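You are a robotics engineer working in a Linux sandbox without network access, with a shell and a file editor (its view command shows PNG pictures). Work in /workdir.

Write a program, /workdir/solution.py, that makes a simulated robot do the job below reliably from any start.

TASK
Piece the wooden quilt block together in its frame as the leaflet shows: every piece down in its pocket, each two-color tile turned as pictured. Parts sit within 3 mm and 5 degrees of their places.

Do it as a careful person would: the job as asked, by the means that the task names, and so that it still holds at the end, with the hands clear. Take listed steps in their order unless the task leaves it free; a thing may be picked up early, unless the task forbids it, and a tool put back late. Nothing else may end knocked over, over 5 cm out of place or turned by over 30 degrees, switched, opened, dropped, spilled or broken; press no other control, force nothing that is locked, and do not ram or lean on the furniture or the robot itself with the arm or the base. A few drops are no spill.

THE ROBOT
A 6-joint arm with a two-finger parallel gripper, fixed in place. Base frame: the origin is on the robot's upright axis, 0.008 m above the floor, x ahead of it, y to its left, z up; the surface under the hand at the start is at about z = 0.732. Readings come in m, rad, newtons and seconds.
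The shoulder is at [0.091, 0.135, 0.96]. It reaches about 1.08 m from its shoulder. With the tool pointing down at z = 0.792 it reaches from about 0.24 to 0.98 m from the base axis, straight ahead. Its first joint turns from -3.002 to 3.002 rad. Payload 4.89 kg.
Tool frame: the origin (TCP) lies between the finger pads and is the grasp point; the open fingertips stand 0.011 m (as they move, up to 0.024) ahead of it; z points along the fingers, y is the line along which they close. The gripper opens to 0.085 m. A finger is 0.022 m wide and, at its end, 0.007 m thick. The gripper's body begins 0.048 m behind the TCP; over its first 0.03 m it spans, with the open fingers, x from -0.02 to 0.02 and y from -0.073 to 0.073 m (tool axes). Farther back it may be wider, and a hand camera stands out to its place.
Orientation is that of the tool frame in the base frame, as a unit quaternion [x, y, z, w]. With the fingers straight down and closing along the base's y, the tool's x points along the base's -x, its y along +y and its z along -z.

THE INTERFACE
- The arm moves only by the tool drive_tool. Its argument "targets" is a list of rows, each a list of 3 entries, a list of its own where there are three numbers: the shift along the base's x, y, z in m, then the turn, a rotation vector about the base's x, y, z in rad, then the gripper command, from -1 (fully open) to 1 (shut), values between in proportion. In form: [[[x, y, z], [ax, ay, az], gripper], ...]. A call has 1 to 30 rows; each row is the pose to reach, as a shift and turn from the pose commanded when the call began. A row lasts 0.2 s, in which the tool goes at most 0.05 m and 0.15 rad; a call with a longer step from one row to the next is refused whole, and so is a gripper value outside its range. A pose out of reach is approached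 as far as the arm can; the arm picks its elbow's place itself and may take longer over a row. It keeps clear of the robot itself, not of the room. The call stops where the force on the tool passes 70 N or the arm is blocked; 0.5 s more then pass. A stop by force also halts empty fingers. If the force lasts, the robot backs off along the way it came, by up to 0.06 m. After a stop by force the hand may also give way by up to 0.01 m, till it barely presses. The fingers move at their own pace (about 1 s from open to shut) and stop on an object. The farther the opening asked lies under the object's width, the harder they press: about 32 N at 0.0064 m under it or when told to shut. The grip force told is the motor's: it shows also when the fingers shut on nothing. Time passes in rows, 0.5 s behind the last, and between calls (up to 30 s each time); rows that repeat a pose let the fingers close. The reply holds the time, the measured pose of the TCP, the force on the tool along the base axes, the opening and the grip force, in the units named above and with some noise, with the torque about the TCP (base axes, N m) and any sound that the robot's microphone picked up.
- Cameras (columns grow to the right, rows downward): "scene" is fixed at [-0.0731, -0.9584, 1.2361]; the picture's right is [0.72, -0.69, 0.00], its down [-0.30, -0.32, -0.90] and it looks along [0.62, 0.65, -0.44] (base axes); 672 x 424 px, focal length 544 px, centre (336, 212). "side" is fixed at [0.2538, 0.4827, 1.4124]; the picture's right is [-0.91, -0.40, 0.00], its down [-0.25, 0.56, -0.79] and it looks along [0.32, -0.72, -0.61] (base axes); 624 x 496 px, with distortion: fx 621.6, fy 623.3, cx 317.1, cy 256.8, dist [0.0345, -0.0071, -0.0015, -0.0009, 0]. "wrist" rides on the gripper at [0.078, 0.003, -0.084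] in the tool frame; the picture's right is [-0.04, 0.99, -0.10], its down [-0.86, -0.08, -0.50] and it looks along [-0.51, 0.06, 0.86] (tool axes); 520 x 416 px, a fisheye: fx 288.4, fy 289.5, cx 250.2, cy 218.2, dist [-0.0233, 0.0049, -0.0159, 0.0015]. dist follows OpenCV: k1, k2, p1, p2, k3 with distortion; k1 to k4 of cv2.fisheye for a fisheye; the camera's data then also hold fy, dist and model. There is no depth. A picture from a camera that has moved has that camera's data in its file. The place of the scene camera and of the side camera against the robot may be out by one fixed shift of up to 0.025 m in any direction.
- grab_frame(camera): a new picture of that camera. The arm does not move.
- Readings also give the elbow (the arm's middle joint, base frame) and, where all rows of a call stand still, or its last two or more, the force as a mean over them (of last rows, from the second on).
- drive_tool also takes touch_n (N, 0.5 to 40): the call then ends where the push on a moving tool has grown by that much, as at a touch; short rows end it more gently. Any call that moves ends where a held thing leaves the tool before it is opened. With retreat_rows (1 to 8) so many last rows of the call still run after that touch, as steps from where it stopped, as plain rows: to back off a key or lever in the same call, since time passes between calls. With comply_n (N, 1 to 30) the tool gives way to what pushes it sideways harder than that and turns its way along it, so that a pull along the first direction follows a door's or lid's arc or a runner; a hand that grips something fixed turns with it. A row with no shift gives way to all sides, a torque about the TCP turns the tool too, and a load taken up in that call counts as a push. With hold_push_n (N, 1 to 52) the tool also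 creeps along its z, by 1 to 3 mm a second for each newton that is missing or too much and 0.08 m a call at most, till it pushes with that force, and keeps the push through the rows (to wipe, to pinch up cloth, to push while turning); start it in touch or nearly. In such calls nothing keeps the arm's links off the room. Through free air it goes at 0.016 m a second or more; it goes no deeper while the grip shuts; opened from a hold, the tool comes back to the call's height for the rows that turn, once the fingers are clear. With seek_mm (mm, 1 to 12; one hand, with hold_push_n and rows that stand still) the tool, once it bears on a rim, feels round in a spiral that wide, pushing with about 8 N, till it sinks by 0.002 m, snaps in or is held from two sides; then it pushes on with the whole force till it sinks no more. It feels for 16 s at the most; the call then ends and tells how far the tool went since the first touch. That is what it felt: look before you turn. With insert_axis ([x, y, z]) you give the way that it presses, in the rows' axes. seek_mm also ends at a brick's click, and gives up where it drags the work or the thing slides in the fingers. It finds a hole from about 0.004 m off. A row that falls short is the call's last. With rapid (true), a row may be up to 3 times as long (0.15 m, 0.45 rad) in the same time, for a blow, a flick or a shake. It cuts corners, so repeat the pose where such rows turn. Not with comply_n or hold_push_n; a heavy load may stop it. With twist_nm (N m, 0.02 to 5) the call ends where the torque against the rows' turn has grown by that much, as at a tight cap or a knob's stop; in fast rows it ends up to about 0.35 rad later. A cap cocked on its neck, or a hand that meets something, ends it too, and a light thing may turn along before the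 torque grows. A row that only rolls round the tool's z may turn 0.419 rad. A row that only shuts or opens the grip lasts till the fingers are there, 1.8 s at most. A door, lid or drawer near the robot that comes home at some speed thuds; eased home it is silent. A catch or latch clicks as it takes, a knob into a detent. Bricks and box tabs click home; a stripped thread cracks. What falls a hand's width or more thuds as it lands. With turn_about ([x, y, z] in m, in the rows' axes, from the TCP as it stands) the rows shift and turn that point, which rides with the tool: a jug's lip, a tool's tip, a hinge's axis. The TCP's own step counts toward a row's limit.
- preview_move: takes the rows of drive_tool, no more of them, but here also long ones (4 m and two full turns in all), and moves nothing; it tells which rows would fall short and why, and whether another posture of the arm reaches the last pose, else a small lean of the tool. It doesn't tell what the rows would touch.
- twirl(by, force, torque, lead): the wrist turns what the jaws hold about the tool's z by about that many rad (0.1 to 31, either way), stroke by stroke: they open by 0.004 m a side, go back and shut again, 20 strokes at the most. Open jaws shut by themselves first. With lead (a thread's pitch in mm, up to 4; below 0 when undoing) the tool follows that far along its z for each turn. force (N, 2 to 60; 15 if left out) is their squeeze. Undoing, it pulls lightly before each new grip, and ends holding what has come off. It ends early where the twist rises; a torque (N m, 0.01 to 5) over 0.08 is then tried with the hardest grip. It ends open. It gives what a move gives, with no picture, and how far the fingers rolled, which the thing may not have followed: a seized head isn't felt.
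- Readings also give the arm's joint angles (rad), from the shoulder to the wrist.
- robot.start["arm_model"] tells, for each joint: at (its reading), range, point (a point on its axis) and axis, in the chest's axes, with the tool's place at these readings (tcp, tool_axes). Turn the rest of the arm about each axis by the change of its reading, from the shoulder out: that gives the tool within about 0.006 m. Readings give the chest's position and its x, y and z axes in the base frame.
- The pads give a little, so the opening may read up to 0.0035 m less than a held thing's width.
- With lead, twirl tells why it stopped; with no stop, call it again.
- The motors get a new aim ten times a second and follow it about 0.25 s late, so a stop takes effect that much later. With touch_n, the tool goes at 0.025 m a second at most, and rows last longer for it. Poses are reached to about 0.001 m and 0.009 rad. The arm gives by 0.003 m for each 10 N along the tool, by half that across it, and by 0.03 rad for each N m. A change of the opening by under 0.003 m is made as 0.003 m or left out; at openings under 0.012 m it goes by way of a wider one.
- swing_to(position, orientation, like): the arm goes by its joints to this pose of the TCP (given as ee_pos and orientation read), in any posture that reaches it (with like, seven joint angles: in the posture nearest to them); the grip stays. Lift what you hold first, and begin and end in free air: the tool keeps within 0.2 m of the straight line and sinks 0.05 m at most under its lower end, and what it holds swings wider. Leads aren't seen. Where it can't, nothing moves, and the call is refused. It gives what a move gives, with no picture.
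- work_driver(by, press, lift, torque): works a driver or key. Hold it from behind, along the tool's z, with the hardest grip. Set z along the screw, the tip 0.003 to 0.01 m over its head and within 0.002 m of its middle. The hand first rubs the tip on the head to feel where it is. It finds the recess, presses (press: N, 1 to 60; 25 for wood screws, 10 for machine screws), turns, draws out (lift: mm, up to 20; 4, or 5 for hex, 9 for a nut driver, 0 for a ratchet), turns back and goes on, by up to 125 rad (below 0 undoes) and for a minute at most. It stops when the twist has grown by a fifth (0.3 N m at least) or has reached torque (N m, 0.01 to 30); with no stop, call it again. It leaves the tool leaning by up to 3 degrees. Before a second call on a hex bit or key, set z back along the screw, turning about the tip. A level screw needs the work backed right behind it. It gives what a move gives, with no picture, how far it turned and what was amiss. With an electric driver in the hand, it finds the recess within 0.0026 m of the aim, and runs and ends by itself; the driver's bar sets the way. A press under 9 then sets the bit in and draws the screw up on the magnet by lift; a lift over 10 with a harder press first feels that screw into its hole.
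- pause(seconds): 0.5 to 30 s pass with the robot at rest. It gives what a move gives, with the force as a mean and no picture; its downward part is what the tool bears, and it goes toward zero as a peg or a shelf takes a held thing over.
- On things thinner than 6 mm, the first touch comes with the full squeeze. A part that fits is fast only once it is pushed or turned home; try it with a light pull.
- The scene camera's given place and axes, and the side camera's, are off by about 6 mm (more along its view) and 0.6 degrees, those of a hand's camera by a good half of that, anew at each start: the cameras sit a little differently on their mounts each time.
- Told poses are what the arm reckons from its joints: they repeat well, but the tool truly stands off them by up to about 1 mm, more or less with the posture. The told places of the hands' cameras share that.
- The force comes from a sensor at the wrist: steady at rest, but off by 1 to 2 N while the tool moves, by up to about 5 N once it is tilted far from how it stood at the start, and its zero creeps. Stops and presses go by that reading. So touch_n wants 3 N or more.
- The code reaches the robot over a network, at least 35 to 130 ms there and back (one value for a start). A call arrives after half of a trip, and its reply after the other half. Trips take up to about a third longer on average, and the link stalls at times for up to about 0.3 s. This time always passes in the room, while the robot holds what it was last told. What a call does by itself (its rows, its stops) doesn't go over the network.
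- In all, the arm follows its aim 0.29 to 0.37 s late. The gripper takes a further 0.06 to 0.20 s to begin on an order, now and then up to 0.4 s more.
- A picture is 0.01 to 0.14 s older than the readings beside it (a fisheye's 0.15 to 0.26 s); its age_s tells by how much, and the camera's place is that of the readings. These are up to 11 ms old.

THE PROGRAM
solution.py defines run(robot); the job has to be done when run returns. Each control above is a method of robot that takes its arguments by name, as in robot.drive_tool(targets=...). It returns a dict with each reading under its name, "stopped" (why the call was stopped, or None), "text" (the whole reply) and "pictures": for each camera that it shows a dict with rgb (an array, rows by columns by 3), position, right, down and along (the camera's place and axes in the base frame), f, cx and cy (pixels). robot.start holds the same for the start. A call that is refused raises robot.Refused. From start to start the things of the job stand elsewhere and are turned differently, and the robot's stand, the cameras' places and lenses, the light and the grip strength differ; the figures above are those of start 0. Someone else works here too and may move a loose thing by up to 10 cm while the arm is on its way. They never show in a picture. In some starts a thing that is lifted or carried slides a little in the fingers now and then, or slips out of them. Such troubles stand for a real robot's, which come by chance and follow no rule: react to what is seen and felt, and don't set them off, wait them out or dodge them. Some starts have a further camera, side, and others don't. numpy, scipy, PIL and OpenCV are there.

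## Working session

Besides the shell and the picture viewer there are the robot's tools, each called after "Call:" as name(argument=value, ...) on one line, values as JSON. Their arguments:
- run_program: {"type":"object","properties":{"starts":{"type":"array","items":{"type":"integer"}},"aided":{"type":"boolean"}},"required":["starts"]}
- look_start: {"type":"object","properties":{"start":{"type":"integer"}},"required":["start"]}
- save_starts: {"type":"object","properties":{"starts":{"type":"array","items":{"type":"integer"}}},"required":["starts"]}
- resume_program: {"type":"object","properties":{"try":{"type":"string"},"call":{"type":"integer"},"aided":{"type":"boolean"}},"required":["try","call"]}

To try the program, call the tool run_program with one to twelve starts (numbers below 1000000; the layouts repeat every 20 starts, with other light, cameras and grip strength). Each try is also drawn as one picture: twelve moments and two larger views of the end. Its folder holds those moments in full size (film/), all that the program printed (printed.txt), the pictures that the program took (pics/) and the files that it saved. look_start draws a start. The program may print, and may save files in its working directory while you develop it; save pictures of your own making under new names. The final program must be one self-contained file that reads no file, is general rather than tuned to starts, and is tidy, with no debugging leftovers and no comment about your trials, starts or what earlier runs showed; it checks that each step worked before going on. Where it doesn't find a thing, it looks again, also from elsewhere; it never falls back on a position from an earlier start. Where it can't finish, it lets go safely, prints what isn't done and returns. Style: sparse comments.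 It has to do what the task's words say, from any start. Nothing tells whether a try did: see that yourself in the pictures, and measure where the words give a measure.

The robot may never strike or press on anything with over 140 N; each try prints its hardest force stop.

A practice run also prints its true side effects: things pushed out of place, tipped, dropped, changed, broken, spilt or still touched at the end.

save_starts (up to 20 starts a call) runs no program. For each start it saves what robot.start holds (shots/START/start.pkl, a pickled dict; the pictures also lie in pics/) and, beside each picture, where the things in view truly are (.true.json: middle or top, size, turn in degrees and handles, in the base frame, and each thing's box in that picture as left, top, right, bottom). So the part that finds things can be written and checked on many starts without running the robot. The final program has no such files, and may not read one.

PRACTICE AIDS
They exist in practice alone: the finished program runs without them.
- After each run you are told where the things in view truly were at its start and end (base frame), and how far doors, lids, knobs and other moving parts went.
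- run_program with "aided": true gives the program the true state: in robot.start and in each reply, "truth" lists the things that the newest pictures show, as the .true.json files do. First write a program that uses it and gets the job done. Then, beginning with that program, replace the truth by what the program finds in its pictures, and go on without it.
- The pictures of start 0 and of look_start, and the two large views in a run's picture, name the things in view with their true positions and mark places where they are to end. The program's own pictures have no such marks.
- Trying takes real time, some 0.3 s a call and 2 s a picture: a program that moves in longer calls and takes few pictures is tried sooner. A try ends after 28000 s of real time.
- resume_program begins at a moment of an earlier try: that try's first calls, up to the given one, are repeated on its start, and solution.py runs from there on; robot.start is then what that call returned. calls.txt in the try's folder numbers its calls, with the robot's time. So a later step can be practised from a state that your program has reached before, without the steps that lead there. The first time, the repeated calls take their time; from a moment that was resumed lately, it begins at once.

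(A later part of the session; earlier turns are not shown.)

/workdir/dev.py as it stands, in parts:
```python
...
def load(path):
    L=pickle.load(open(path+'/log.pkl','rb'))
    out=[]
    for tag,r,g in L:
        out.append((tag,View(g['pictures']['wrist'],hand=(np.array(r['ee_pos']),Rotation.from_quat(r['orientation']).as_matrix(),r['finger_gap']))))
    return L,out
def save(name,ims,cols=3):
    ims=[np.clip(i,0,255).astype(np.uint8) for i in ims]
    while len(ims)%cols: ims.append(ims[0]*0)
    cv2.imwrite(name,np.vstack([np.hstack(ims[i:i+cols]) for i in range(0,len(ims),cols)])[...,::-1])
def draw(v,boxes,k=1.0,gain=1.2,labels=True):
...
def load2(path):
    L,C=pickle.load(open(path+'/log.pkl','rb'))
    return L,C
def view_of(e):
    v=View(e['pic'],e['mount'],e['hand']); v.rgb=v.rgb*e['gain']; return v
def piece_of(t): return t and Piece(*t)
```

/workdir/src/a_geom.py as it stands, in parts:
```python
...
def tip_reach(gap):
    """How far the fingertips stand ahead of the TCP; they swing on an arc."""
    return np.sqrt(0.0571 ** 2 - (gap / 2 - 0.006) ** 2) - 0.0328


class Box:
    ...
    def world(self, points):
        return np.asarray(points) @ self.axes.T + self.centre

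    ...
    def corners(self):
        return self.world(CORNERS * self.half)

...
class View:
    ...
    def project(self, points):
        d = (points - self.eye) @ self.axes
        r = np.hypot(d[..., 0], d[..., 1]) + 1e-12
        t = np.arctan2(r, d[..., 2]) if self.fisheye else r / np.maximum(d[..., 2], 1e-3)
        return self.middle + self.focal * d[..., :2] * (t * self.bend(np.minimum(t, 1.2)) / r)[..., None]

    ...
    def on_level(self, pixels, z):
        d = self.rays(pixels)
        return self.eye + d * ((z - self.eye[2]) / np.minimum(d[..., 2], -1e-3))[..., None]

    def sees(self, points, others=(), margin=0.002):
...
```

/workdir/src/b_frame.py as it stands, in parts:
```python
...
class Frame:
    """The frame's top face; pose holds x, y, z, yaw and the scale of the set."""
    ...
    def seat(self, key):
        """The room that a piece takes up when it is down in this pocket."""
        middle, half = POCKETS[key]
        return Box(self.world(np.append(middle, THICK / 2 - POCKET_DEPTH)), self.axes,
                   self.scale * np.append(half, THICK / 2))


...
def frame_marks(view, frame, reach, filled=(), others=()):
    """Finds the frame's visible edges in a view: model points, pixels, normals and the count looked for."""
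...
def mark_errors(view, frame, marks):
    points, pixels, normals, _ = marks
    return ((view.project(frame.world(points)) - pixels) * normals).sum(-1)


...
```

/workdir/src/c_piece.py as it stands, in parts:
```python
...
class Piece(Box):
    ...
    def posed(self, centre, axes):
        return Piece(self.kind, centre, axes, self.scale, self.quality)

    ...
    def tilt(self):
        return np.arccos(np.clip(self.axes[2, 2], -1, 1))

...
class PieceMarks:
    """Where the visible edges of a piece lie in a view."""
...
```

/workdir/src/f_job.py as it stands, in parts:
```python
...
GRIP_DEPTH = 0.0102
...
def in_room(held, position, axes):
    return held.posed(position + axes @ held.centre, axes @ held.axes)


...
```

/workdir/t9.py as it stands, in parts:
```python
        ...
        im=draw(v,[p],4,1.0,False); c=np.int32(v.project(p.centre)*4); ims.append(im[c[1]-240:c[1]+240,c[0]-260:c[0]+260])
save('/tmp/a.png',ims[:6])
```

```bash
cd /workdir; for s in 1 2 19 7; do tail -1 runs/006_start$s/notes.txt; done; grep -h "insert" runs/006_start{2,19}/notes.txt | cut -c1-150 | head -32; echo; awk '/pick blue/{f=1} f' runs/006_start7/notes.txt | grep -v "survey\|seated" | sed 's/the force on the tool changed.*tool got//' | cut -c1-170 | head -70
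```

```text
 894 c494 v162 END 4 real 1046.18 cpu 94.98
 452 c292 v104 END 7 real 484.86 cpu 33.33
 989 c523 v166 END 14 real 1130.98 cpu 53.29
1012 c548 v157 END 10 real 1332.77 cpu 38.94
  74 c39 v15   insert 1.30 False False True dip -2.64 end [-0.607  0.244  0.851] [-0.5 -0.4 -0.5] [1.5 0.3 0. ] [0.4 0.  0.2]
 108 c57 v20   insert 1.30 False False True dip -2.64 end [-0.497  0.196 -0.231] [ 0.3 -0.7 -0.4] [-0.2  0.1 -0.2] [ 0.2 -0.1  0.1]
 144 c75 v25   insert 1.30 False False False dip -2.64 end [-0.308  0.394  0.302] [ 1.  -0.9 -0.9] [-0.6 -0.2 -0.6] [-1.1 -0.2  3.3]
 175 c92 v30   insert 1.30 False False False dip -2.64 end [-0.216  0.361  0.14 ] [-0.3 -0.5 -0.2] [-0.2 -0.1 -0.2] [-0.4  0.1  3.3]
 207 c110 v35   insert 1.30 False False False dip -2.64 end [-0.24   0.116  0.546] [ 0.5 -0.6 -0.1] [-0.1  0.1 -0.9] [-1.2  0.   3.8]
 240 c127 v40   insert 1.30 False False True dip -2.64 end [0.339 0.024 0.089] [ 0.3 -1.2  0.3] [ 1.   0.2 -0.1] [0.  0.3 0.3]
 269 c144 v45   insert 1.30 False False True dip -2.64 end [0.162 0.422 0.69 ] [-0.5  0.4 -1.1] [-0.8 -0.3 -0.5] [-0.1 -0.4 -0.4]
 302 c161 v50   insert 1.30 False False False dip -2.64 end [0.091 0.396 0.658] [ 1.3 -0.8 -0.5] [ 0.5 -0.4  0.3] [-1.1  0.2  3.4]
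  76 c40 v16   insert 1.30 False False True dip -2.65 end [0.01  0.545 0.434] [0.1 0.1 0.3] [0.8 0.2 0.2] [ 0.5 -0.3  0.5]
 112 c58 v21   insert 1.30 False False False dip -2.65 end [-0.166  0.501 -0.118] [-0.2  0.   0.2] [3.6 0.3 0.1] [ 0.5 -0.3  2.3]
 144 c75 v26   insert 1.30 False False False dip -2.65 end [0.025 0.177 0.363] [0.4 0.2 0.4] [ 1.4  0.7 -0.1] [0.  0.1 3.6]
 179 c93 v31   insert 1.30 False False False dip -2.65 end [-0.139 -0.495  0.256] [0.1 0.3 0.5] [ 3.5 -0.5  0.8] [0.6 0.5 3.2]
 214 c111 v36   insert 1.30 False False False dip -2.65 end [-0.033 -0.1    0.279] [0.1 0.1 0.4] [-0.1  1.1  0.2] [-0.3  1.8  3.6]
 246 c128 v41   insert 1.30 False False False dip -2.65 end [ 0.264 -0.147  0.197] [-0.3  0.3  0.1] [ 3.2 -0.3 -0.7] [0.2 0.3 2.8]
 278 c145 v46   insert 1.30 False False False dip -2.65 end [ 0.343 -0.009  0.237] [0.3 0.4 0.3] [0.1 0.4 0.1] [0.  0.8 3.2]
 312 c162 v51   insert 1.30 False False False dip -2.65 end [0.579 0.133 0.412] [0.5 0.3 0.4] [ 0.1  0.5 -0.1] [0.4 0.2 2.9]
 346 c179 v56   insert 1.30 False False False dip -2.65 end [ 0.362  0.679 -0.272] [0.3 0.8 0.6] [3.7 0.5 0.3] [0.9 0.4 2.6]
 384 c196 v61   insert 1.30 False False True dip -2.63 end [ 0.27 -0.05  1.81] [1.1 0.9 2.5] [1.8 0.8 0.3] [0.5 0.6 0.7]
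 431 c225 v72   insert 1.30 False False True dip -2.63 end [0.022 0.106 1.186] [0.7 1.  2.4] [2.7 0.4 0.4] [0.6 0.5 1.1]
 480 c254 v82   insert 1.30 False False False dip -2.63 end [-0.257  0.007  0.393] [0.4 0.5 0.7] [-0.2  1.5  0.3] [0.  1.3 3.8]
 514 c271 v87   insert 1.30 False False False dip -2.63 end [-0.463  0.025  0.061] [0.  0.5 0.4] [-0.5  2.4  0.6] [-0.6  1.9  2.5]
 549 c288 v92   insert 1.30 False False True dip -2.57 end [-0.25 -0.5   4.91] [1.2 0.8 2.7] [ 0.3  0.9 -0.1] [0.3 0.9 0.5]
 562 c295 v94   insert 1.80 False False True dip -2.57 end [ 0.58 -0.14  4.93] [0.7 0.7 1.1] [ 0.3  0.6 -0.1] [0.2 0.  0.6]
 578 c302 v96   insert 2.30 False False True dip -2.57 end [ 0.15 -0.5   7.4 ] [0.2 0.5 0.8] [-3.6  1.4  4.7] [-2.6 -0.6  2.2]
 722 c385 v125   insert 1.30 False False False dip -2.57 end [ 0.671 -0.337  0.138] [0.3 0.5 0.8] [2.5 0.7 2.8] [0.8 0.8 4.4]

 339 c189 v61 pick blue [ 0.701 -0.476  0.756] 0.93 [-2.94  1.64  3.43] 1.00
 345 c192 v62   exact [ 0.15  0.4  -1.72] z 0.00 tilt 0.00 0.93 yaw -97.29 risk 0.00 room 4.94
 351 c194 v62   gap 20.00 20.02 off [0.234 0.131 0.041] [-1.  -0.4 -0.8]
 351 c194 v62 place (0, -2) 2 0.00 -3.17
 356 c196 v63   held [-0.75 -0.12 -2.11] 1.51 0.83 steady [-0.675 -0.066] 0.78
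 356 c196 v63   SLID
 356 c196 v63   frame [-0.83   0.663  0.097  1.05 ] 0.98
 357 c197 v63     stop: stopped in row 4: the held thing left the tool; the commanded pose is now the measured one [] [-1.2, -0.5, 0.2]
 357 c197 v63 TROUBLE the piece slipped out of the fingers
 364 c203 v65 refind False 0.74 [ 0.629 -0.194  0.767 -0.057  1.001]
 366 c205 v66   frame [0.063 0.207 0.413 0.579] 0.85
 368 c207 v67   frame [ 0.105 -0.356 -0.018  0.368] 0.84
 371 c209 v68   frame [ 0.35  0.68 -0.37 -1.54] 0.86
 375 c211 v69 pick blue [ 0.583 -0.454  0.757] 1.00 [-0.876  0.419  1.456] 1.00
 380 c214 v70   exact [ 0.149 -0.003 -0.816] z 0.00 tilt 0.00 1.00 yaw -77.99 risk 0.00 room 7.00
 386 c216 v70   gap 20.00 20.02 off [-0.213 -0.196 -0.258] [-0.1  0.   0. ]
 386 c216 v70 place (0, 2) 2 0.00 -3.32
 390 c218 v71   held [-0.04 -0.   -3.52] -0.18 0.87 steady [ 0.042 -0.214] 0.68
 390 c218 v71   SLID
 390 c218 v71   frame [-0.27 -1.04 -0.55 -2.67] 0.98
 393 c220 v72   held [ 0.335 -0.146 -1.45 ] -2.53 0.88 steady [ 0.015 -0.141] 0.79
 393 c220 v72   SLID
 393 c220 v72   frame [-0.154  0.129 -0.606  1.435] 1.00
 395 c221 v72     stop: stopped in row 5:  [] [-0.8, -1.1, -0.2]
 401 c223 v72     stop: stopped in row 6:  [] [-1.4, -1.0, 1.8]
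 401 c223 v72   insert 1.30 True False True dip 0 end [0.04 0.49 6.26] [-0.8 -1.1 -0.2] [ 0.9 -0.6 -0.3] [-1.4 -1.   1.8]
 405 c227 v74   held [-0.12  0.37  1.6 ] 0.05 0.89 steady [-0.102  0.406] 0.92
 405 c227 v74   frame [0.071 0.184 0.02  0.676] 1.00
 407 c228 v74     stop: stopped in row 6:  [] [0.0, -0.5, 1.0]
 413 c230 v74     stop: stopped in row 6:  [] [-0.4, 0.2, -0.1]
 413 c230 v74   insert 1.80 True False True dip 0 end [-0.23  0.1   6.24] [ 0.  -0.5  1. ] [ 0.2 -0.1 -0.5] [-0.4  0.2 -0.1]
 418 c234 v76   held [ 0.02 -0.75  1.5 ] 0.41 0.82 steady [-0.009 -0.71 ] 0.92
 418 c234 v76   frame [-0.146 -0.447  0.054 -0.051] 1.00
 419 c235 v76     stop: stopped in row 6:  [] [0.6, -0.5, 1.0]
 426 c237 v76     stop: stopped in row 7:  [] [-0.7, -0.4, -0.3]
 426 c237 v76   insert 2.30 True False True dip 0 end [ 0.07 -0.06  6.08] [ 0.6 -0.5  1. ] [ 3.5 -2.6  0.1] [-0.7 -0.4 -0.3]
 430 c241 v78   held [0.35 0.23 1.78] 0.39 0.88 steady [0.322 0.259] 0.98
 430 c241 v78   frame [-0.2    0.076 -0.037  0.905] 1.00
 432 c242 v78     stop: stopped in row 6:  [] [-1.5, 0.2, 0.9]
 438 c244 v78     stop: stopped in row 7:  [] [-0.4, 0.2, -0.4]
 438 c244 v78   insert 2.80 True False True dip 0 end [-0.24  0.13  5.82] [-1.5  0.2  0.9] [ 2.8 -2.9 -1.1] [-0.4  0.2 -0.4]
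 440 c246 v79 TROUBLE the strip does not go into its pocket
 445 c250 v80 refind False 0.79 [ 0.629 -0.194  0.766 -0.055  1.001]
 445 c250 v80 set aside [ 0.6   -0.002  0.766] 0.04
 462 c255 v80     stop: stopped in row 3:  [] [-0.6, -0.4, 0.5]
 468 c259 v81 pick blue [ 0.6   -0.002  0.762] 0.98 [ 0.983 -0.221 -0.845] 1.00
 472 c262 v82   exact [-0.854  0.417 -0.504] z 4.04 tilt 1.71 0.80 yaw -3.10 risk 0.00 room 7.00
 477 c264 v82   gap 20.00 20.02 off [-0.649 -0.485  0.296] [-0.6 -0.9  0. ]
 477 c264 v82 place (0, 2) 2 0.00 -3.17
 480 c266 v83   held [-0.013  0.105 -0.486] -1.93 0.93 steady [-0.2    0.115] 0.93
 480 c266 v83   frame [-0.086 -0.052 -0.594 -0.966] 0.93
 483 c268 v84   held [ 0.121 -0.1   -0.126] -1.93 0.93 steady [-0.157 -0.069] 0.92
 483 c268 v84   frame [-0.102 -0.752 -0.34  -0.823] 0.93
 485 c269 v84     stop: stopped in row 6:  [] [-0.7, -0.1, -0.7]
 491 c271 v84     stop: stopped in row 7:  [] [-0.3, -0.6, 0.3]
 491 c271 v84   insert 1.30 True False True dip 0 end [0.04 0.56 5.37] [-0.7 -0.1 -0.7] [ 2.8 -0.8 -0.4] [-0.3 -0.6  0.3]
 495 c275 v86   held [-0.01  -0.354  0.096] 0.58 0.99 steady [ 0.005 -0.35 ] 0.99
 495 c275 v86   frame [-0.022  0.051 -0.069  0.248] 0.93
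 497 c276 v86     stop: stopped in row 7:  [] [-1.3, -0.3, 0.0]
 504 c278 v86     stop: stopped in row 7:  [] [-2.5, 0.0, 1.6]
 504 c278 v86   insert 1.80 True False True dip 0 end [-0.04  0.66  5.14] [-1.3 -0.3  0. ] [ 3.1 -0.7  0.4] [-2.5  0.   1.6]
 508 c282 v88   held [0.362 0.35  0.362] 0.61 0.96 steady [0.377 0.356] 0.99
 508 c282 v88   frame [-0.361  0.004  0.251  0.494] 0.96
 510 c283 v88     stop: stopped in row 7:  [] [-0.4, -0.5, -0.4]
 517 c285 v88     stop: stopped in row 9:  [] [-0.4, -0.1, -0.2]
 517 c285 v88   insert 2.30 True False True dip 0 end [0.42 0.23 5.29] [-0.4 -0.5 -0.4] [ 3.7 -0.4 -0.7] [-0.4 -0.1 -0.2]
 521 c289 v90   held [ 0.134 -0.41   0.19 ] 0.46 0.92 steady [ 0.144 -0.402] 0.92
 521 c289 v90   frame [-0.2    0.025  0.057  1.4  ] 0.93
 523 c290 v90     stop: stopped in row 6:  [] [-0.3, 0.2, 0.2]
 530 c292 v90     stop: stopped in row 9:  [] [-1.5, -0.1, 0.3]
```

```bash
cd /workdir && cat > show.py <<'E'
from dev import *
L,C=load2('runs/'+sys.argv[1])
ims=[]
for i in map(int,sys.argv[2].split(',')):
    e=L[i]; n=L[min(i+1,len(L)-1)]
    boxes=[piece_of(p) for p in n['loose']]
    if e['held'] and n['held']: boxes.append(in_room(piece_of(n['held']),*e['hand'][:2]))
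    v=view_of(e)
    im=draw(v,[b for b in boxes if v.sees(b.corners()).any()],gain=1.1); cv2.putText(im,str(i),(5,15),0,.5,(255,255,0))
    ims.append(im)
save('/tmp/a.png',ims)
E
python show.py 006_start7 61,63,70,72,81,84; python - <<'E'
from dev import *
L,C=load2('runs/006_start7')
for i in (61,62,63,64,69,70,71,72,73,81,82,83,84,85):
    e=L[i]
    print(i,e['hand'][0],[(t['centre'],t['size'],t['yaw'],t['tilt']) for t in e['truth'] if 'strip' in t['name'] and np.linalg.norm((t['centre']-e['hand'][0])[:2])<0.07])
E
```

```text
61 [ 0.7014 -0.4757  0.8519] [([0.664, -0.429, 0.758], [0.16, 0.02, 0.019], 86.0, 0)]
62 [ 0.7001 -0.4746  0.8111] [([0.664, -0.429, 0.758], [0.16, 0.02, 0.019], 86.0, 0)]
63 [ 0.6241 -0.2984  0.8288] []
64 [ 0.5901 -0.3097  0.9277] []
69 [ 0.5828 -0.4545  0.8525] [([0.533, -0.441, 0.758], [0.16, 0.02, 0.019], 99.0, 0), ([0.582, -0.453, 0.758], [0.16, 0.02, 0.019], 102.0, 0)]
70 [ 0.5816 -0.4542  0.8098] [([0.533, -0.441, 0.758], [0.16, 0.02, 0.019], 99.0, 0), ([0.582, -0.453, 0.758], [0.16, 0.02, 0.019], 102.0, 0)]
71 [ 0.6364 -0.0896  0.829 ] [([0.636, -0.089, 0.806], [0.16, 0.02, 0.019], 176.0, 0)]
72 [ 0.6371 -0.0857  0.8036] [([0.637, -0.09, 0.782], [0.16, 0.02, 0.019], 177.0, 13)]
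73 [ 0.6368 -0.09    0.7928] [([0.636, -0.09, 0.77], [0.16, 0.02, 0.019], 177.0, 0)]
81 [ 0.6003 -0.0021  0.8514] [([0.6, -0.001, 0.758], [0.16, 0.02, 0.019], 177.0, 0)]
82 [ 0.6037 -0.002   0.8126] [([0.6, -0.001, 0.758], [0.16, 0.02, 0.019], 177.0, 0)]
83 [ 0.6342 -0.0902  0.8287] [([0.635, -0.09, 0.802], [0.16, 0.02, 0.019], 177.0, 1)]
84 [ 0.6346 -0.084   0.8072] [([0.636, -0.089, 0.782], [0.16, 0.02, 0.019], 177.0, 13)]
85 [ 0.634  -0.09    0.7967] [([0.634, -0.09, 0.771], [0.16, 0.02, 0.019], 177.0, 1)]
```

View /tmp/a.png

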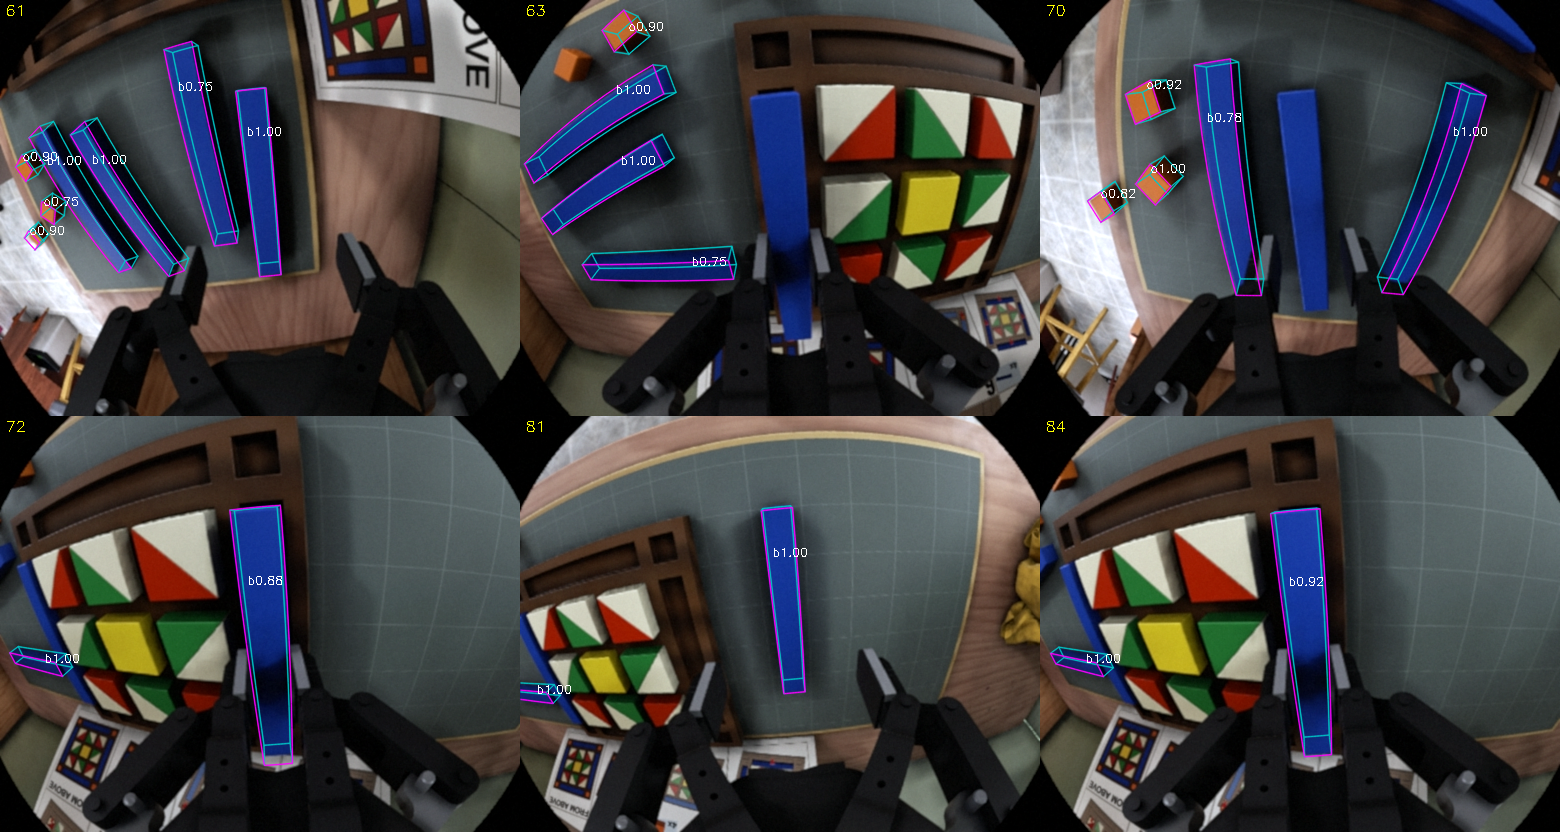

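```bash
cd /workdir && grep -B1 -A1 "seated" runs/006_start7/notes.txt | awk '$1>395 && $1<445' | cut -c1-150 | head; grep -B3 TROUBLE runs/006_start19/notes.txt | sed 's/the force on the tool changed.*tool got//' | cut -c1-160 | head -60; cat > t9.py <<'E'
from dev import *
ims=[]
for run,idx in (('006_start7',(63,71)),('006_start19',(60,71,81,86,91))):
  L,C=load2('runs/'+run)
  for i in idx:
    e=L[i]; v=view_of(e); fr=Frame(e['frame']); g=piece_of(e['held'])
    p=in_room(g,*e['hand'][:2])
    m=PieceMarks(v,p,4,[fr.seat(k) for k in e['filled']])
    er=((v.project(p.world(m.points))-m.pixels)*m.normals).sum(-1)
    print(run,i,p.kind,g.centre)
    for k in np.unique(m.line):
        sel=(m.line==k)&(m.weight>0)
        if not sel.any(): continue
        pts=m.points[sel]; mid=np.where(np.ptp(pts,axis=0)<1e-6,np.sign(pts[0]),0)
        print('  ',''.join('-0+'[a+1] for a in np.round(g.axes@mid).astype(int)),m.crease[sel][0],np.round(er[sel][::1+sel.sum()//12],1))
    if i!=86:
        im=draw(v,[p],3,1.3,False); c=np.int32(v.project(p.centre)*3); ims.append(im[230:1080,c[0]-130:c[0]+130])
save('/tmp/a.png',ims,6)
E
python t9.py
```

```text
 401 c223 v72   insert 1.30 True False True dip 0 end [0.04 0.49 6.26] [-0.8 -1.1 -0.2] [ 0.9 -0.6 -0.3] [-1.4 -1.   1.8]
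 401 c224 v73   seated (0, 2) [0.21 0.39 4.53] [-0.237 -0.311  0.166] 5.02 0.87
 405 c227 v74   held [-0.12  0.37  1.6 ] 0.05 0.89 steady [-0.102  0.406] 0.92
 413 c230 v74   insert 1.80 True False True dip 0 end [-0.23  0.1   6.24] [ 0.  -0.5  1. ] [ 0.2 -0.1 -0.5] [-0.4  0.2 -0.1]
 413 c231 v75   seated (0, 2) [-0.05 -0.05  4.82] [-0.039 -0.081  0.099] 4.94 0.87
 418 c234 v76   held [ 0.02 -0.75  1.5 ] 0.41 0.82 steady [-0.009 -0.71 ] 0.92
 426 c237 v76   insert 2.30 True False True dip 0 end [ 0.07 -0.06  6.08] [ 0.6 -0.5  1. ] [ 3.5 -2.6  0.1] [-0.7 -0.4 -0.3]
 426 c238 v77   seated (0, 2) [0.14 0.3  4.52] [-0.201 -0.522  0.176] 5.29 0.90
 430 c241 v78   held [0.35 0.23 1.78] 0.39 0.88 steady [0.322 0.259] 0.98
 438 c244 v78   insert 2.80 True False True dip 0 end [-0.24  0.13  5.82] [-1.5  0.2  0.9] [ 2.8 -2.9 -1.1] [-0.4  0.2 -0.4]
 384 c197 v62   seated (0, -2) [-0.008 -0.102  1.225] [-0.731 -0.005 -0.054] 1.47 0.91
 387 c200 v63   frame [ 0.315 -0.279 -0.166 -1.069] 0.95
 387 c200 v63   seated (0, -2) [-0.05 -0.2   2.06] [-1.7   1.2   0.02] 4.25 1.00
 387 c200 v63 TROUBLE the strip does not sit right
--
 431 c225 v72   insert 1.30 False False True dip -2.63 end [0.022 0.106 1.186] [0.7 1.  2.4] [2.7 0.4 0.4] [0.6 0.5 1.1]
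 434 c228 v73   frame [ 0.116 -0.042  0.158 -0.255] 0.92
 434 c228 v73   seated (0, 2) [0.27 0.04 2.37] [-2.06  1.42 -0.  ] 4.97 1.00
 434 c228 v73 TROUBLE the strip does not sit right
--
 578 c303 v97   seated (2, -2) [ 0.1  -0.36 -3.32] [-0.158  0.525  0.806] 3.43 0.68
 581 c306 v98   frame [-4.05 -0.69 -0.14  3.63] 0.84
 581 c306 v98   seated (2, -2) [ 0.801 -0.754  0.25 ] [0.11 0.72 1.9 ] 1.29 0.45
 581 c306 v98 TROUBLE the corner block does not sit right
--
 590 c313 v101   seated (-2, 2) [ 0.8  -0.49 -3.25] [-0.87  -0.14   0.663] 3.41 0.00
 590 c313 v101   seated (-2, 0) [ 1.22 -2.12  0.31] [-2.59  0.38 -1.68] 3.94 0.56
 590 c313 v101   seated (2, 0) [ 0.03 -1.6   5.78] [-1.71 -0.49  0.24] 8.24 0.70
 593 c315 v102 TROUBLE the frame is not where it was
--
 607 c326 v107   seated (2, 2) [ 0.303 -0.495 -0.584] [ 0.034 -1.117  0.325] 0.79 0.00
 607 c326 v107   seated (0, -2) [ 0.023 -0.887  1.143] [-0.602  0.836 -0.254] 2.47 0.50
 607 c326 v107   seated (0, 2) [-0.27 -3.69 -1.59] [ 1.67 -1.01 -0.86] 5.17 0.87
 609 c328 v108 TROUBLE the frame is not where it was
--
 640 c349 v116   held [-1.54  0.11  1.84] 2.18 0.69 steady [-0.257  0.276] 0.67
 640 c349 v116   frame [-1.62 -0.35 -0.02  4.13] 0.94
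 644 c351 v117   held [-0.613 -0.023  1.043] -3.16 0.64 steady [-0.094  0.118] 0.61
 644 c351 v117 TROUBLE the frame is not where it was
--
 687 c371 v121   frame [-0.29  0.28 -0.   -7.25] 0.71
 690 c373 v122   held [ 3.91 -0.05 -4.39] -14.34 0.58 steady [0.156 0.   ] 0.47
 690 c373 v122   SLID
 690 c373 v122 TROUBLE the frame is not where it was
--
 742 c397 v129   frame [ 0.2   0.19  0.   -5.63] 0.82
 746 c399 v130   held [-1.52 -0.3   6.7 ] -19.00 0.63 steady [0.041 0.092] 0.46
 746 c399 v130   SLID
 746 c399 v130 TROUBLE the frame is not where it was
 752 c403 v131 refind False 0.96 [ 0.546 -0.191  0.757  0.115  0.985]
 752 c403 v131 place (-2, 2) 1 0.00 6.58
 756 c405 v132   held [-3.03 -0.13  4.33] 1.38 0.39 steady [-0.5   -0.064] 0.31
 756 c405 v132 TROUBLE the corner block cannot be made out in the fingers
--
 799 c423 v136   SLID
 799 c423 v136   frame [ 1.71 -0.42  0.02 17.99] 0.72
 801 c424 v136     stop: stopped in row 7:  [] [-1.0, 0.6, -0.2]
 801 c424 v136 TROUBLE something is in the way above the pocket
 807 c428 v137 refind False 0.97 [ 0.547 -0.191  0.757  0.117  0.985]
 807 c428 v137 place (-2, 2) 1 0.00 6.69
 810 c430 v138   held [ 0.469  0.052 -0.716] -0.31 0.97 steady [-0.015  0.018] 0.97
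 810 c430 v138 TROUBLE the frame is not where it was
--
 814 c433 v139 set aside [ 0.529 -0.384  0.757] 0.04
 831 c438 v139     stop: stopped in row 7:  [] [0.4, 0.6, 1.7]
 837 c442 v140 pick orange [ 0.529 -0.384  0.748] 0.97 [-91.05  -4.1   -1.33] 1.00
 837 c442 v140 TROUBLE the corner block is not where it was
--
 859 c459 v148 pick blue [ 0.445 -0.202  0.758] 1.00 [-0.124  0.163  0.49 ] 1.00
 864 c462 v149   exact [ 0.012 -0.215 -0.467] z 11.21 tilt 1.25 1.00 yaw -83.09 risk 1.15 room 1.70
006_start7 63 blue [-0.0002 -0.      0.0235]
   0-- False [-0.3 -0.3 -0.8 -0.4 -1.  -1.1 -1.  -1.1 -1.4 -1.5 -1.5]
   0+- False [-1.1 -1.2 -0.5 -0.8 -0.7 -0.5 -0.3 -0.3 -0.3  0. ]
   +-0 False [1.2 1.2 1.2 1.2]
   ++0 False [1.5 1.6 1.8 1.9]
006_start7 71 blue [0.0002 0.     0.0232]
   0-- False [-0.7 -1.  -1.1 -0.7 -0.9 -0.8 -0.7 -0.9 -1.  -0.8]
   0+- False [-0.7 -1.1  0.2 -0.8 -0.6 -0.6 -0.8 -0.6 -0.6 -0.5]
   +-0 False [-0.5 -0.4 -0.3 -0.1]
   ++0 False [0.  0.1 0.2 0.3]
006_start19 60 blue [-0.0003 -0.      0.0235]
   0-- False [ 0.4  1.   0.2  0.2 -1.1  0.2  0.3  0.3  0.2  0.3]
   0+- False [-1.  -1.  -0.8 -0.5 -1.4 -1.8 -1.3 -1.1 -1.3 -1.4 -1.4]
   +0- False [-0.5 -0.1 -0.2 -0.1]
   ++0 False [0.4 0.5 0.7 0.9]
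006_start19 71 blue [0.     0.     0.0236]
   0-- False [ 1.1  0.7  0.1  0.  -0.7 -0.6 -0.5 -0.7 -1. ]
   0+- False [-0.8 -1.  -1.5 -2.4 -0.9 -1.5 -1.9 -1.2 -1.2 -1.4 -1.4 -1.4]
   +0- False [-0.6 -0.5 -0.4 -0.4]
   ++0 False [0.3 0.6 0.9 1.3]
006_start19 81 blue [-0.0005 -0.      0.0233]
   0+- False [ 2.5  2.4  2.5  2.1  2.1  2.1 -0.1  1.3  1.3  1.4  1.7]
   0-- False [-2.  -1.6  1.6  1.7  1.6  1.8  1.9  2.   1.7]
   ++0 False [0.5 0.6 1.1 1.6]
006_start19 86 blue [ 0.0002 -0.      0.0235]
   0-- False [ 1.9 -0.1 -0.3 -0.1 -0.5 -0.1 -0.1 -0.2 -0.3]
   0+- False [0.9 0.6 0.8 0.9 0.4 0.9 1.  0.7 0.5 0.8 0.4]
   +0- False [-0.7 -0.6 -0.5 -0.4]
   ++0 False [-0.   0.   0.   0.1]
006_start19 91 orange [-0.      0.      0.0233]
   -0- False [0.8 1.1 0.8 1. ]
   +0+ False [-0.7 -0.5 -0.4 -0.6]
   +0- True [0.5 0.6 0.5 0.3]
   +++ False [-0.8]
   +-+ False [0.]
```

View /tmp/a.png

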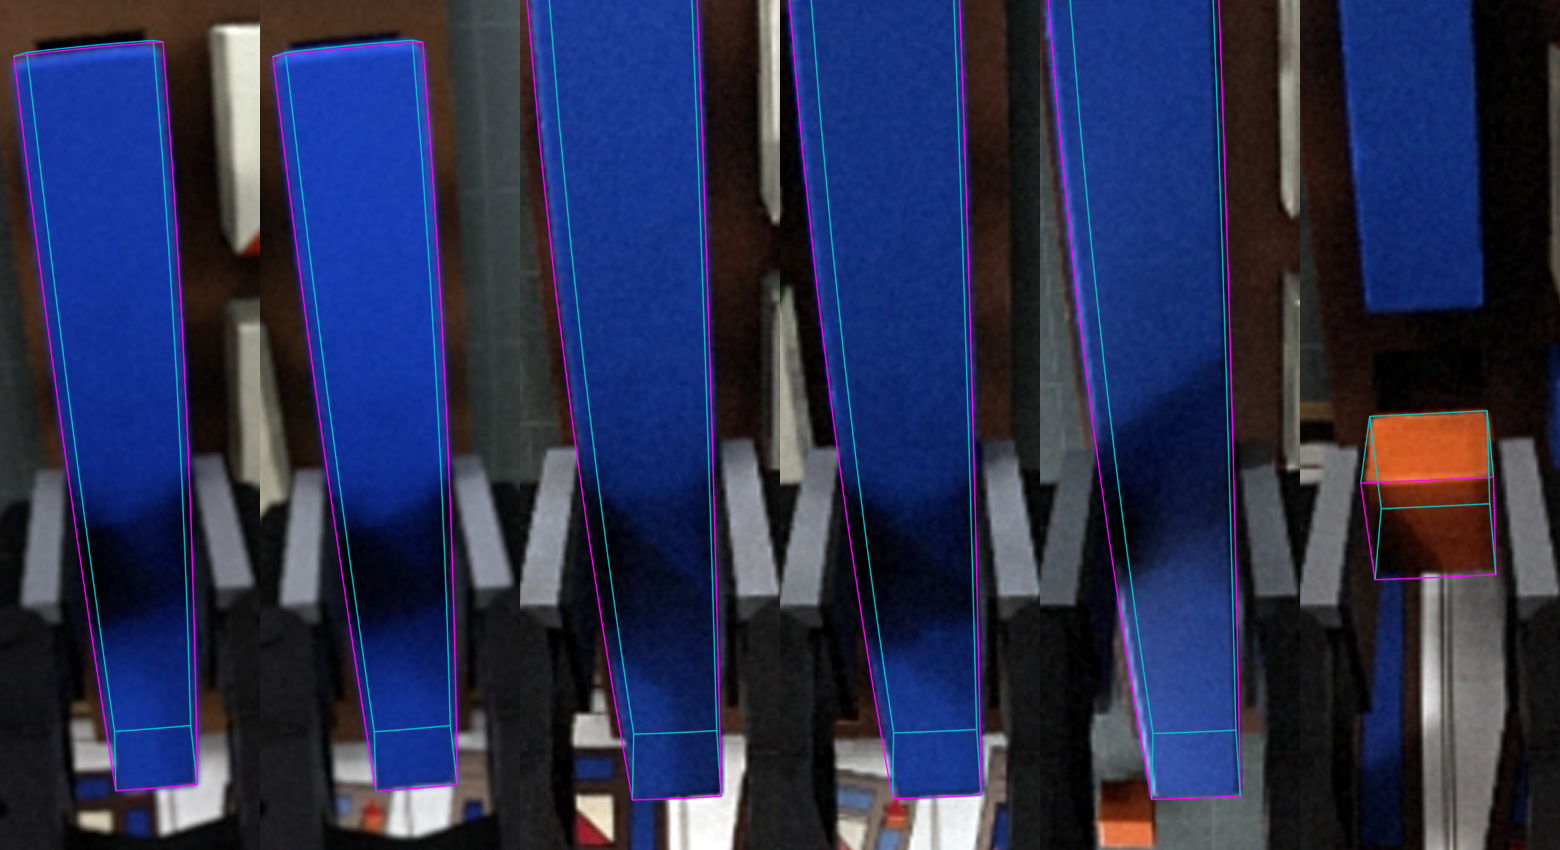

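```bash
cd /workdir && cat > slides.py <<'E'
from dev import *
NM={'yellow':'yellow','red':'red','green':'green','blue':'blue','orange':'orange'}
for run in sys.argv[1:]:
    L,C=load2('runs/'+run); s=''; prev=-5
    for i,e in enumerate(L):
        if not e['held']: continue
        P,R,g=e['hand']; h=piece_of(e['held'])
        ts=[t for t in e['truth'] if t['name'].startswith(h.kind) and np.linalg.norm(t['centre']-P)<0.06]
        if not ts: continue
        c=(ts[0]['centre']-P)@R; w=in_room(h.posed(h.centre,np.round(h.axes)),P,R)
        d=1000*(c-[0,0,tip_reach(g)+h.half[2]-GRIP_DEPTH*h.scale]); dt=ts[0]['tilt']-np.degrees(w.tilt())
        if i>prev+3: s+='\n' if len(s.split('\n')[-1])>120 else ' | '; s+='%d%s'%(i,h.kind[0]); n=0
        n+=1; prev=i
        if n<4: s+=' (%.0f,%.0f,%.0f)'%(d[0],d[2],dt)
    print(run,s.replace('-0','0'))
    for n,k,o in C:
        if o['stopped'] and 'left' in o['stopped']: print('  left',n,o['ee_pos'],o['finger_gap'],len(k['targets']),o['stopped'][:18])
import json
rs=[]
for s in range(40):
    T=[t for f in glob.glob('shots/%d/pics/*.true.json'%s) for t in (lambda j: j if isinstance(j,list) else j.get('things',[]))(json.load(open(f)))]
    f=[t['size'] for t in T if 'frame' in t['name']][0]; b=[t['size'] for t in T if 'strip' in t['name']][0]; c=[t['size'] for t in T if 'block' in t['name']][0]
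    rs.append((f[0],b[0],b[1],b[2],c[0]))
print(sorted(set(rs)))
E
python slides.py 006_start1 006_start7 006_start19 006_start2; grep -v "seated\|survey" runs/006_start2/notes.txt | tail -32 | cut -c1-150 | head -14;  python - <<'E'
from dev import *
L,C=load2('runs/006_start2')
for n,k,o in C:
    if 'short' in o['text'] or 'reach' in o['text'] or n in (166,167,168,169): print(n,o['ee_pos'],np.round(k['targets'][-1][0],4),o['joint angles'],o['text'].split('chest axes')[1][50:300])
    if n>185: break
E
```

```text
006_start1  | 16y (0,-2,0) (-1,-2,-1) | 21r (-1,-1,0) (-1,-1,1) | 26r (0,-1,0) (0,-1,0) | 31r (-1,0,0) (-1,0,0) | 36r (0,-1,0) (0,-1,0)
41g (-1,0,1) (-1,-1,1) | 46g (-1,0,0) (0,0,0) | 51g (0,4,0) (0,4,0) | 56g (0,3,1) (-1,3,0) | 77b (11,0,1) | 112b (0,-1,0) (1,-1,0)
117b (0,3,0) (1,3,0) | 130o (-1,-1,0) (-1,0,0)
  left 193 [0.5809, -0.2683, 0.8193] 0.0 17 stopped in row 16:
  left 239 [0.5936, -0.2741, 0.8011] 0.0 10 stopped in row 8: 
006_start7  | 16y (-1,-1,0) (0,-1,0) | 21g (1,0,0) (0,0,0) | 26g (1,0,0) (2,-1,-1) | 31g (-1,0,0) (-1,0,0) | 43r (1,0,0) (1,-1,0)
48r (1,0,1) (1,0,0) | 53r (0,0,0) (0,0,0) | 58r (1,2,1) (1,2,0) | 71b (0,0,0) (1,-1,1) (0,-1,-2)
  left 105 [0.6875, -0.1966, 0.8231] 0.0064 5 stopped in row 5: 
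  left 197 [0.6217, -0.3047, 0.8182] 0.0 9 stopped in row 4: 
006_start19  | 15y (0,0,0) (-1,-1,0) | 20g (0,-1,0) (0,-1,-1) | 25g (0,0,0) (0,0,0) | 30g (0,0,1) (0,0,0) | 35g (0,0,1) (0,0,2)
40r (0,0,0) (0,0,0) | 45r (1,0,0) (0,0,0) | 50r (1,0,0) (0,0,1) | 55r (1,-1,0) (1,0,0) | 60b (0,0,0) (-1,-1,0) (-1,-1,0)
71b (0,-2,1) (0,-2,-1) | 81b (-1,-1,1) (0,-1,1) | 91o (1,-1,0) (0,-1,0) (0,-1,-1) | 121o (0,-1,0) (-1,-1,-1) (0,-1,0)
157o (-1,0,0) (-1,0,-1) (-1,0,0)
006_start2  | 14y (-1,-1,2) (0,-1,0) | 19g (1,0,0) (1,0,0) | 24g (0,1,0) (1,0,0) | 29g (-1,-1,0) (0,-1,0) | 34g (1,0,1) (1,-1,0)
39r (1,-1,0) (1,-1,0) | 44r (1,0,0) (1,0,0) | 49r (0,0,0) (0,-1,0)
[(0.229, 0.148, 0.019, 0.018, 0.019), (0.23, 0.148, 0.019, 0.018, 0.019), (0.231, 0.149, 0.019, 0.018, 0.019), (0.237, 0.153, 0.019, 0.018, 0.019), (0.24, 0.155, 0.019, 0.018, 0.019), (0.241, 0.155, 0.019, 0.018, 0.019), (0.242, 0.156, 0.02, 0.019, 0.02), (0.243, 0.157, 0.02, 0.019, 0.02), (0.245, 0.158, 0.02, 0.019, 0.02), (0.246, 0.159, 0.02, 0.019, 0.02), (0.248, 0.16, 0.02, 0.019, 0.02), (0.251, 0.162, 0.02, 0.019, 0.02), (0.254, 0.164, 0.02, 0.019, 0.02), (0.26, 0.168, 0.021, 0.02, 0.021), (0.262, 0.169, 0.021, 0.02, 0.021)]
 366 c223 v76 TROUBLE a move ended early (out of reach)
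 371 c228 v78 refind False 0.85 [ 0.507 -0.094  0.76  -0.198  0.924]
 372 c230 v79   frame [-0.315  0.262  0.069 -0.445] 0.90
 374 c232 v80   frame [ 0.011 -0.262  0.292  0.944] 0.86
 376 c234 v81   frame [ 0.013  0.047 -0.343 -0.965] 0.89
 379 c236 v82 pick red [ 0.321 -0.056  0.756] 0.94 [ 1.83 -0.43 -3.43] 0.98
 380 c237 v82 TROUBLE a move ended early (out of reach)
 385 c242 v84 refind False 0.81 [ 0.507 -0.094  0.76  -0.198  0.924]
 387 c244 v85   frame [-0.306  0.092  0.317  0.187] 0.89
 388 c246 v86   frame [-0.035 -0.135 -0.332  1.039] 0.87
 390 c248 v87   frame [ 0.23 -0.09  0.05 -1.72] 0.87
 393 c250 v88 loose r0.93 g1.00 b1.00 b1.00 b1.00 b0.96 o1.00 o1.00 o1.00 o0.92
 396 c252 v89 pick green [ 0.454 -0.083  0.764] 1.00 [-0.213  0.462  0.716] 0.86
 403 c255 v90   exact [ 0.549 -0.264 -1.22 ] z 11.97 tilt 0.00 0.68 yaw 78.92 risk 0.30 room 3.40
167 [0.3175, -0.0565, 0.8401] [-0.0252 -0.0011 -0.0147] [-0.827, -0.449, 0.0, 2.772, 2.381, 1.499, -1.04] 0]]
168 [0.3175, -0.0565, 0.84] [0. 0. 0.] [-0.826, -0.449, 0.0, 2.77, 2.381, 1.501, -1.04] 0]]
169 [0.2871, -0.0562, 0.9197] [-0.03    0.      0.0798] [-0.848, -0.728, 0.0, 2.599, 1.873, 1.574, -0.848] 0]]
181 [0.3149, -0.0574, 0.841] [-0.0255 -0.0042 -0.0155] [-0.841, -0.461, 0.0, 2.77, 2.358, 1.497, -1.051] 0]]
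```

```bash
cd /workdir && cat > showf.py <<'E'
from dev import *
ims=[]
for a in sys.argv[1:]:
  run,idx=a.split(':')
  L,C=load2('runs/'+run)
  for i in map(int,idx.split(',')):
    e=L[i]; v=view_of(e); fr=Frame(e['frame'])
    others=[in_room(piece_of(e['held']),*e['hand'][:2])] if e['held'] else []
    im=draw(v,others,gain=1.3,labels=False); cv2.putText(im,str(i),(5,15),0,.5,(255,255,0))
    m=frame_marks(v,fr,6,e['filled'],others)
    er=mark_errors(v,fr,m)
    for p,r in zip(m[1],er): cv2.circle(im,tuple(np.int32(p.round())),1,(0,255,0) if abs(r)<1.5 else (255,0,0),-1)
    g=np.stack(np.meshgrid(np.arange(520),np.arange(416)),-1)
    ok=v.sees(v.on_level(g,fr.top),margin=0.001).astype(np.uint8)
    im[cv2.morphologyEx(ok,cv2.MORPH_GRADIENT,np.ones((2,2)))>0]=(255,255,0)
    ims.append(im)
save('/tmp/a.png',ims)
E
python showf.py 006_start19:91,92,122,102 006_start1:131,136; grep -B2 TROUBLE runs/006_start1/notes.txt | cut -c1-130 | grep -v "^--" | head -30
```

```text
 356 c192 v60 place (0, -2) 2 0.00 -2.88
 360 c193 v60     stop: stopped in row 16: the held thing left the tool; the commanded pose is now the measured one [] [-0.1, -0.7
 360 c193 v60 TROUBLE a move ended early (stopped in row 16: the held thing left the tool; the commanded pose is now the measured 
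 391 c214 v69   exact [ 0.55 -0.07 -3.56] z 1.65 tilt 3.07 0.56 yaw -27.81 risk 0.00 room 7.00
 396 c216 v69   gap 24.80 19.34 off [-0.037 -0.553  0.815] [ 0.4 -2.7  2.2]
 398 c217 v69 TROUBLE the fingers did not close on the strip
 428 c238 v77   frame [-0.13   0.171  0.352 -0.265] 1.00
 431 c239 v77     stop: stopped in row 8: the held thing left the tool; the commanded pose is now the measured one [] [0.1, -1.2, 
 431 c239 v77 TROUBLE the piece slipped out of the fingers
 521 c288 v93     stop: stopped in row 7: the force on the tool changed by as much as was asked; the commanded pose now lies on th
 521 c288 v93   insert 2.80 True False True dip 0 end [-0.54  0.85  5.62] [-0.6 -0.4  1.2] [ 2.5 -2.8  0.5] [-0.6  0.1  2.1]
 523 c290 v94 TROUBLE the strip does not go into its pocket
 592 c326 v103   frame [ 0.15  0.15 -0.13  2.17] 1.00
 592 c326 v103   seated (0, 2) [ 0.37 -0.24  4.69] [ 0.13  1.92 -0.01] 7.30 1.00
 592 c326 v103 TROUBLE the strip does not sit right
 701 c387 v123   held [-7.22  0.03 -8.06] -17.49 0.70 steady [-0.333 -0.209] 0.12
 701 c387 v123   SLID
 701 c387 v123 TROUBLE the frame is not where it was
 721 c396 v126   held [-18.16  -0.52   6.16] -11.23 0.67 steady [-0.75  -1.168] 0.23
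 721 c396 v126   SLID
 721 c396 v126 TROUBLE the frame is not where it was
 782 c424 v132   frame [-4.53  0.69  0.05 -0.27] 0.73
 782 c424 v132   seated (2, -2) [-0.76 -0.32  2.45] [ 0.256 -0.517  0.04 ] 2.58 0.40
 782 c424 v132 TROUBLE the corner block does not sit right
 790 c433 v136   seated (0, -2) [-0.21 -2.04  0.23] [ 0.921  0.139 -0.096] 2.32 0.41
 790 c433 v136   seated (0, 2) [ 1.13 -2.53 -4.41] [ 0.95 -1.65 -1.29] 6.75 0.25
 792 c435 v137 TROUBLE the frame is not where it was
 828 c455 v146   exact [-0.065  0.085  0.25 ] z 11.16 tilt 0.00 1.00 yaw 87.72 risk 2.90 room 1.54
 831 c456 v146     stop: stopped in row 12: the force on the tool changed by as much as was asked; the commanded pose now lies on 
 831 c456 v146 TROUBLE the fingers met something beside the piece
```

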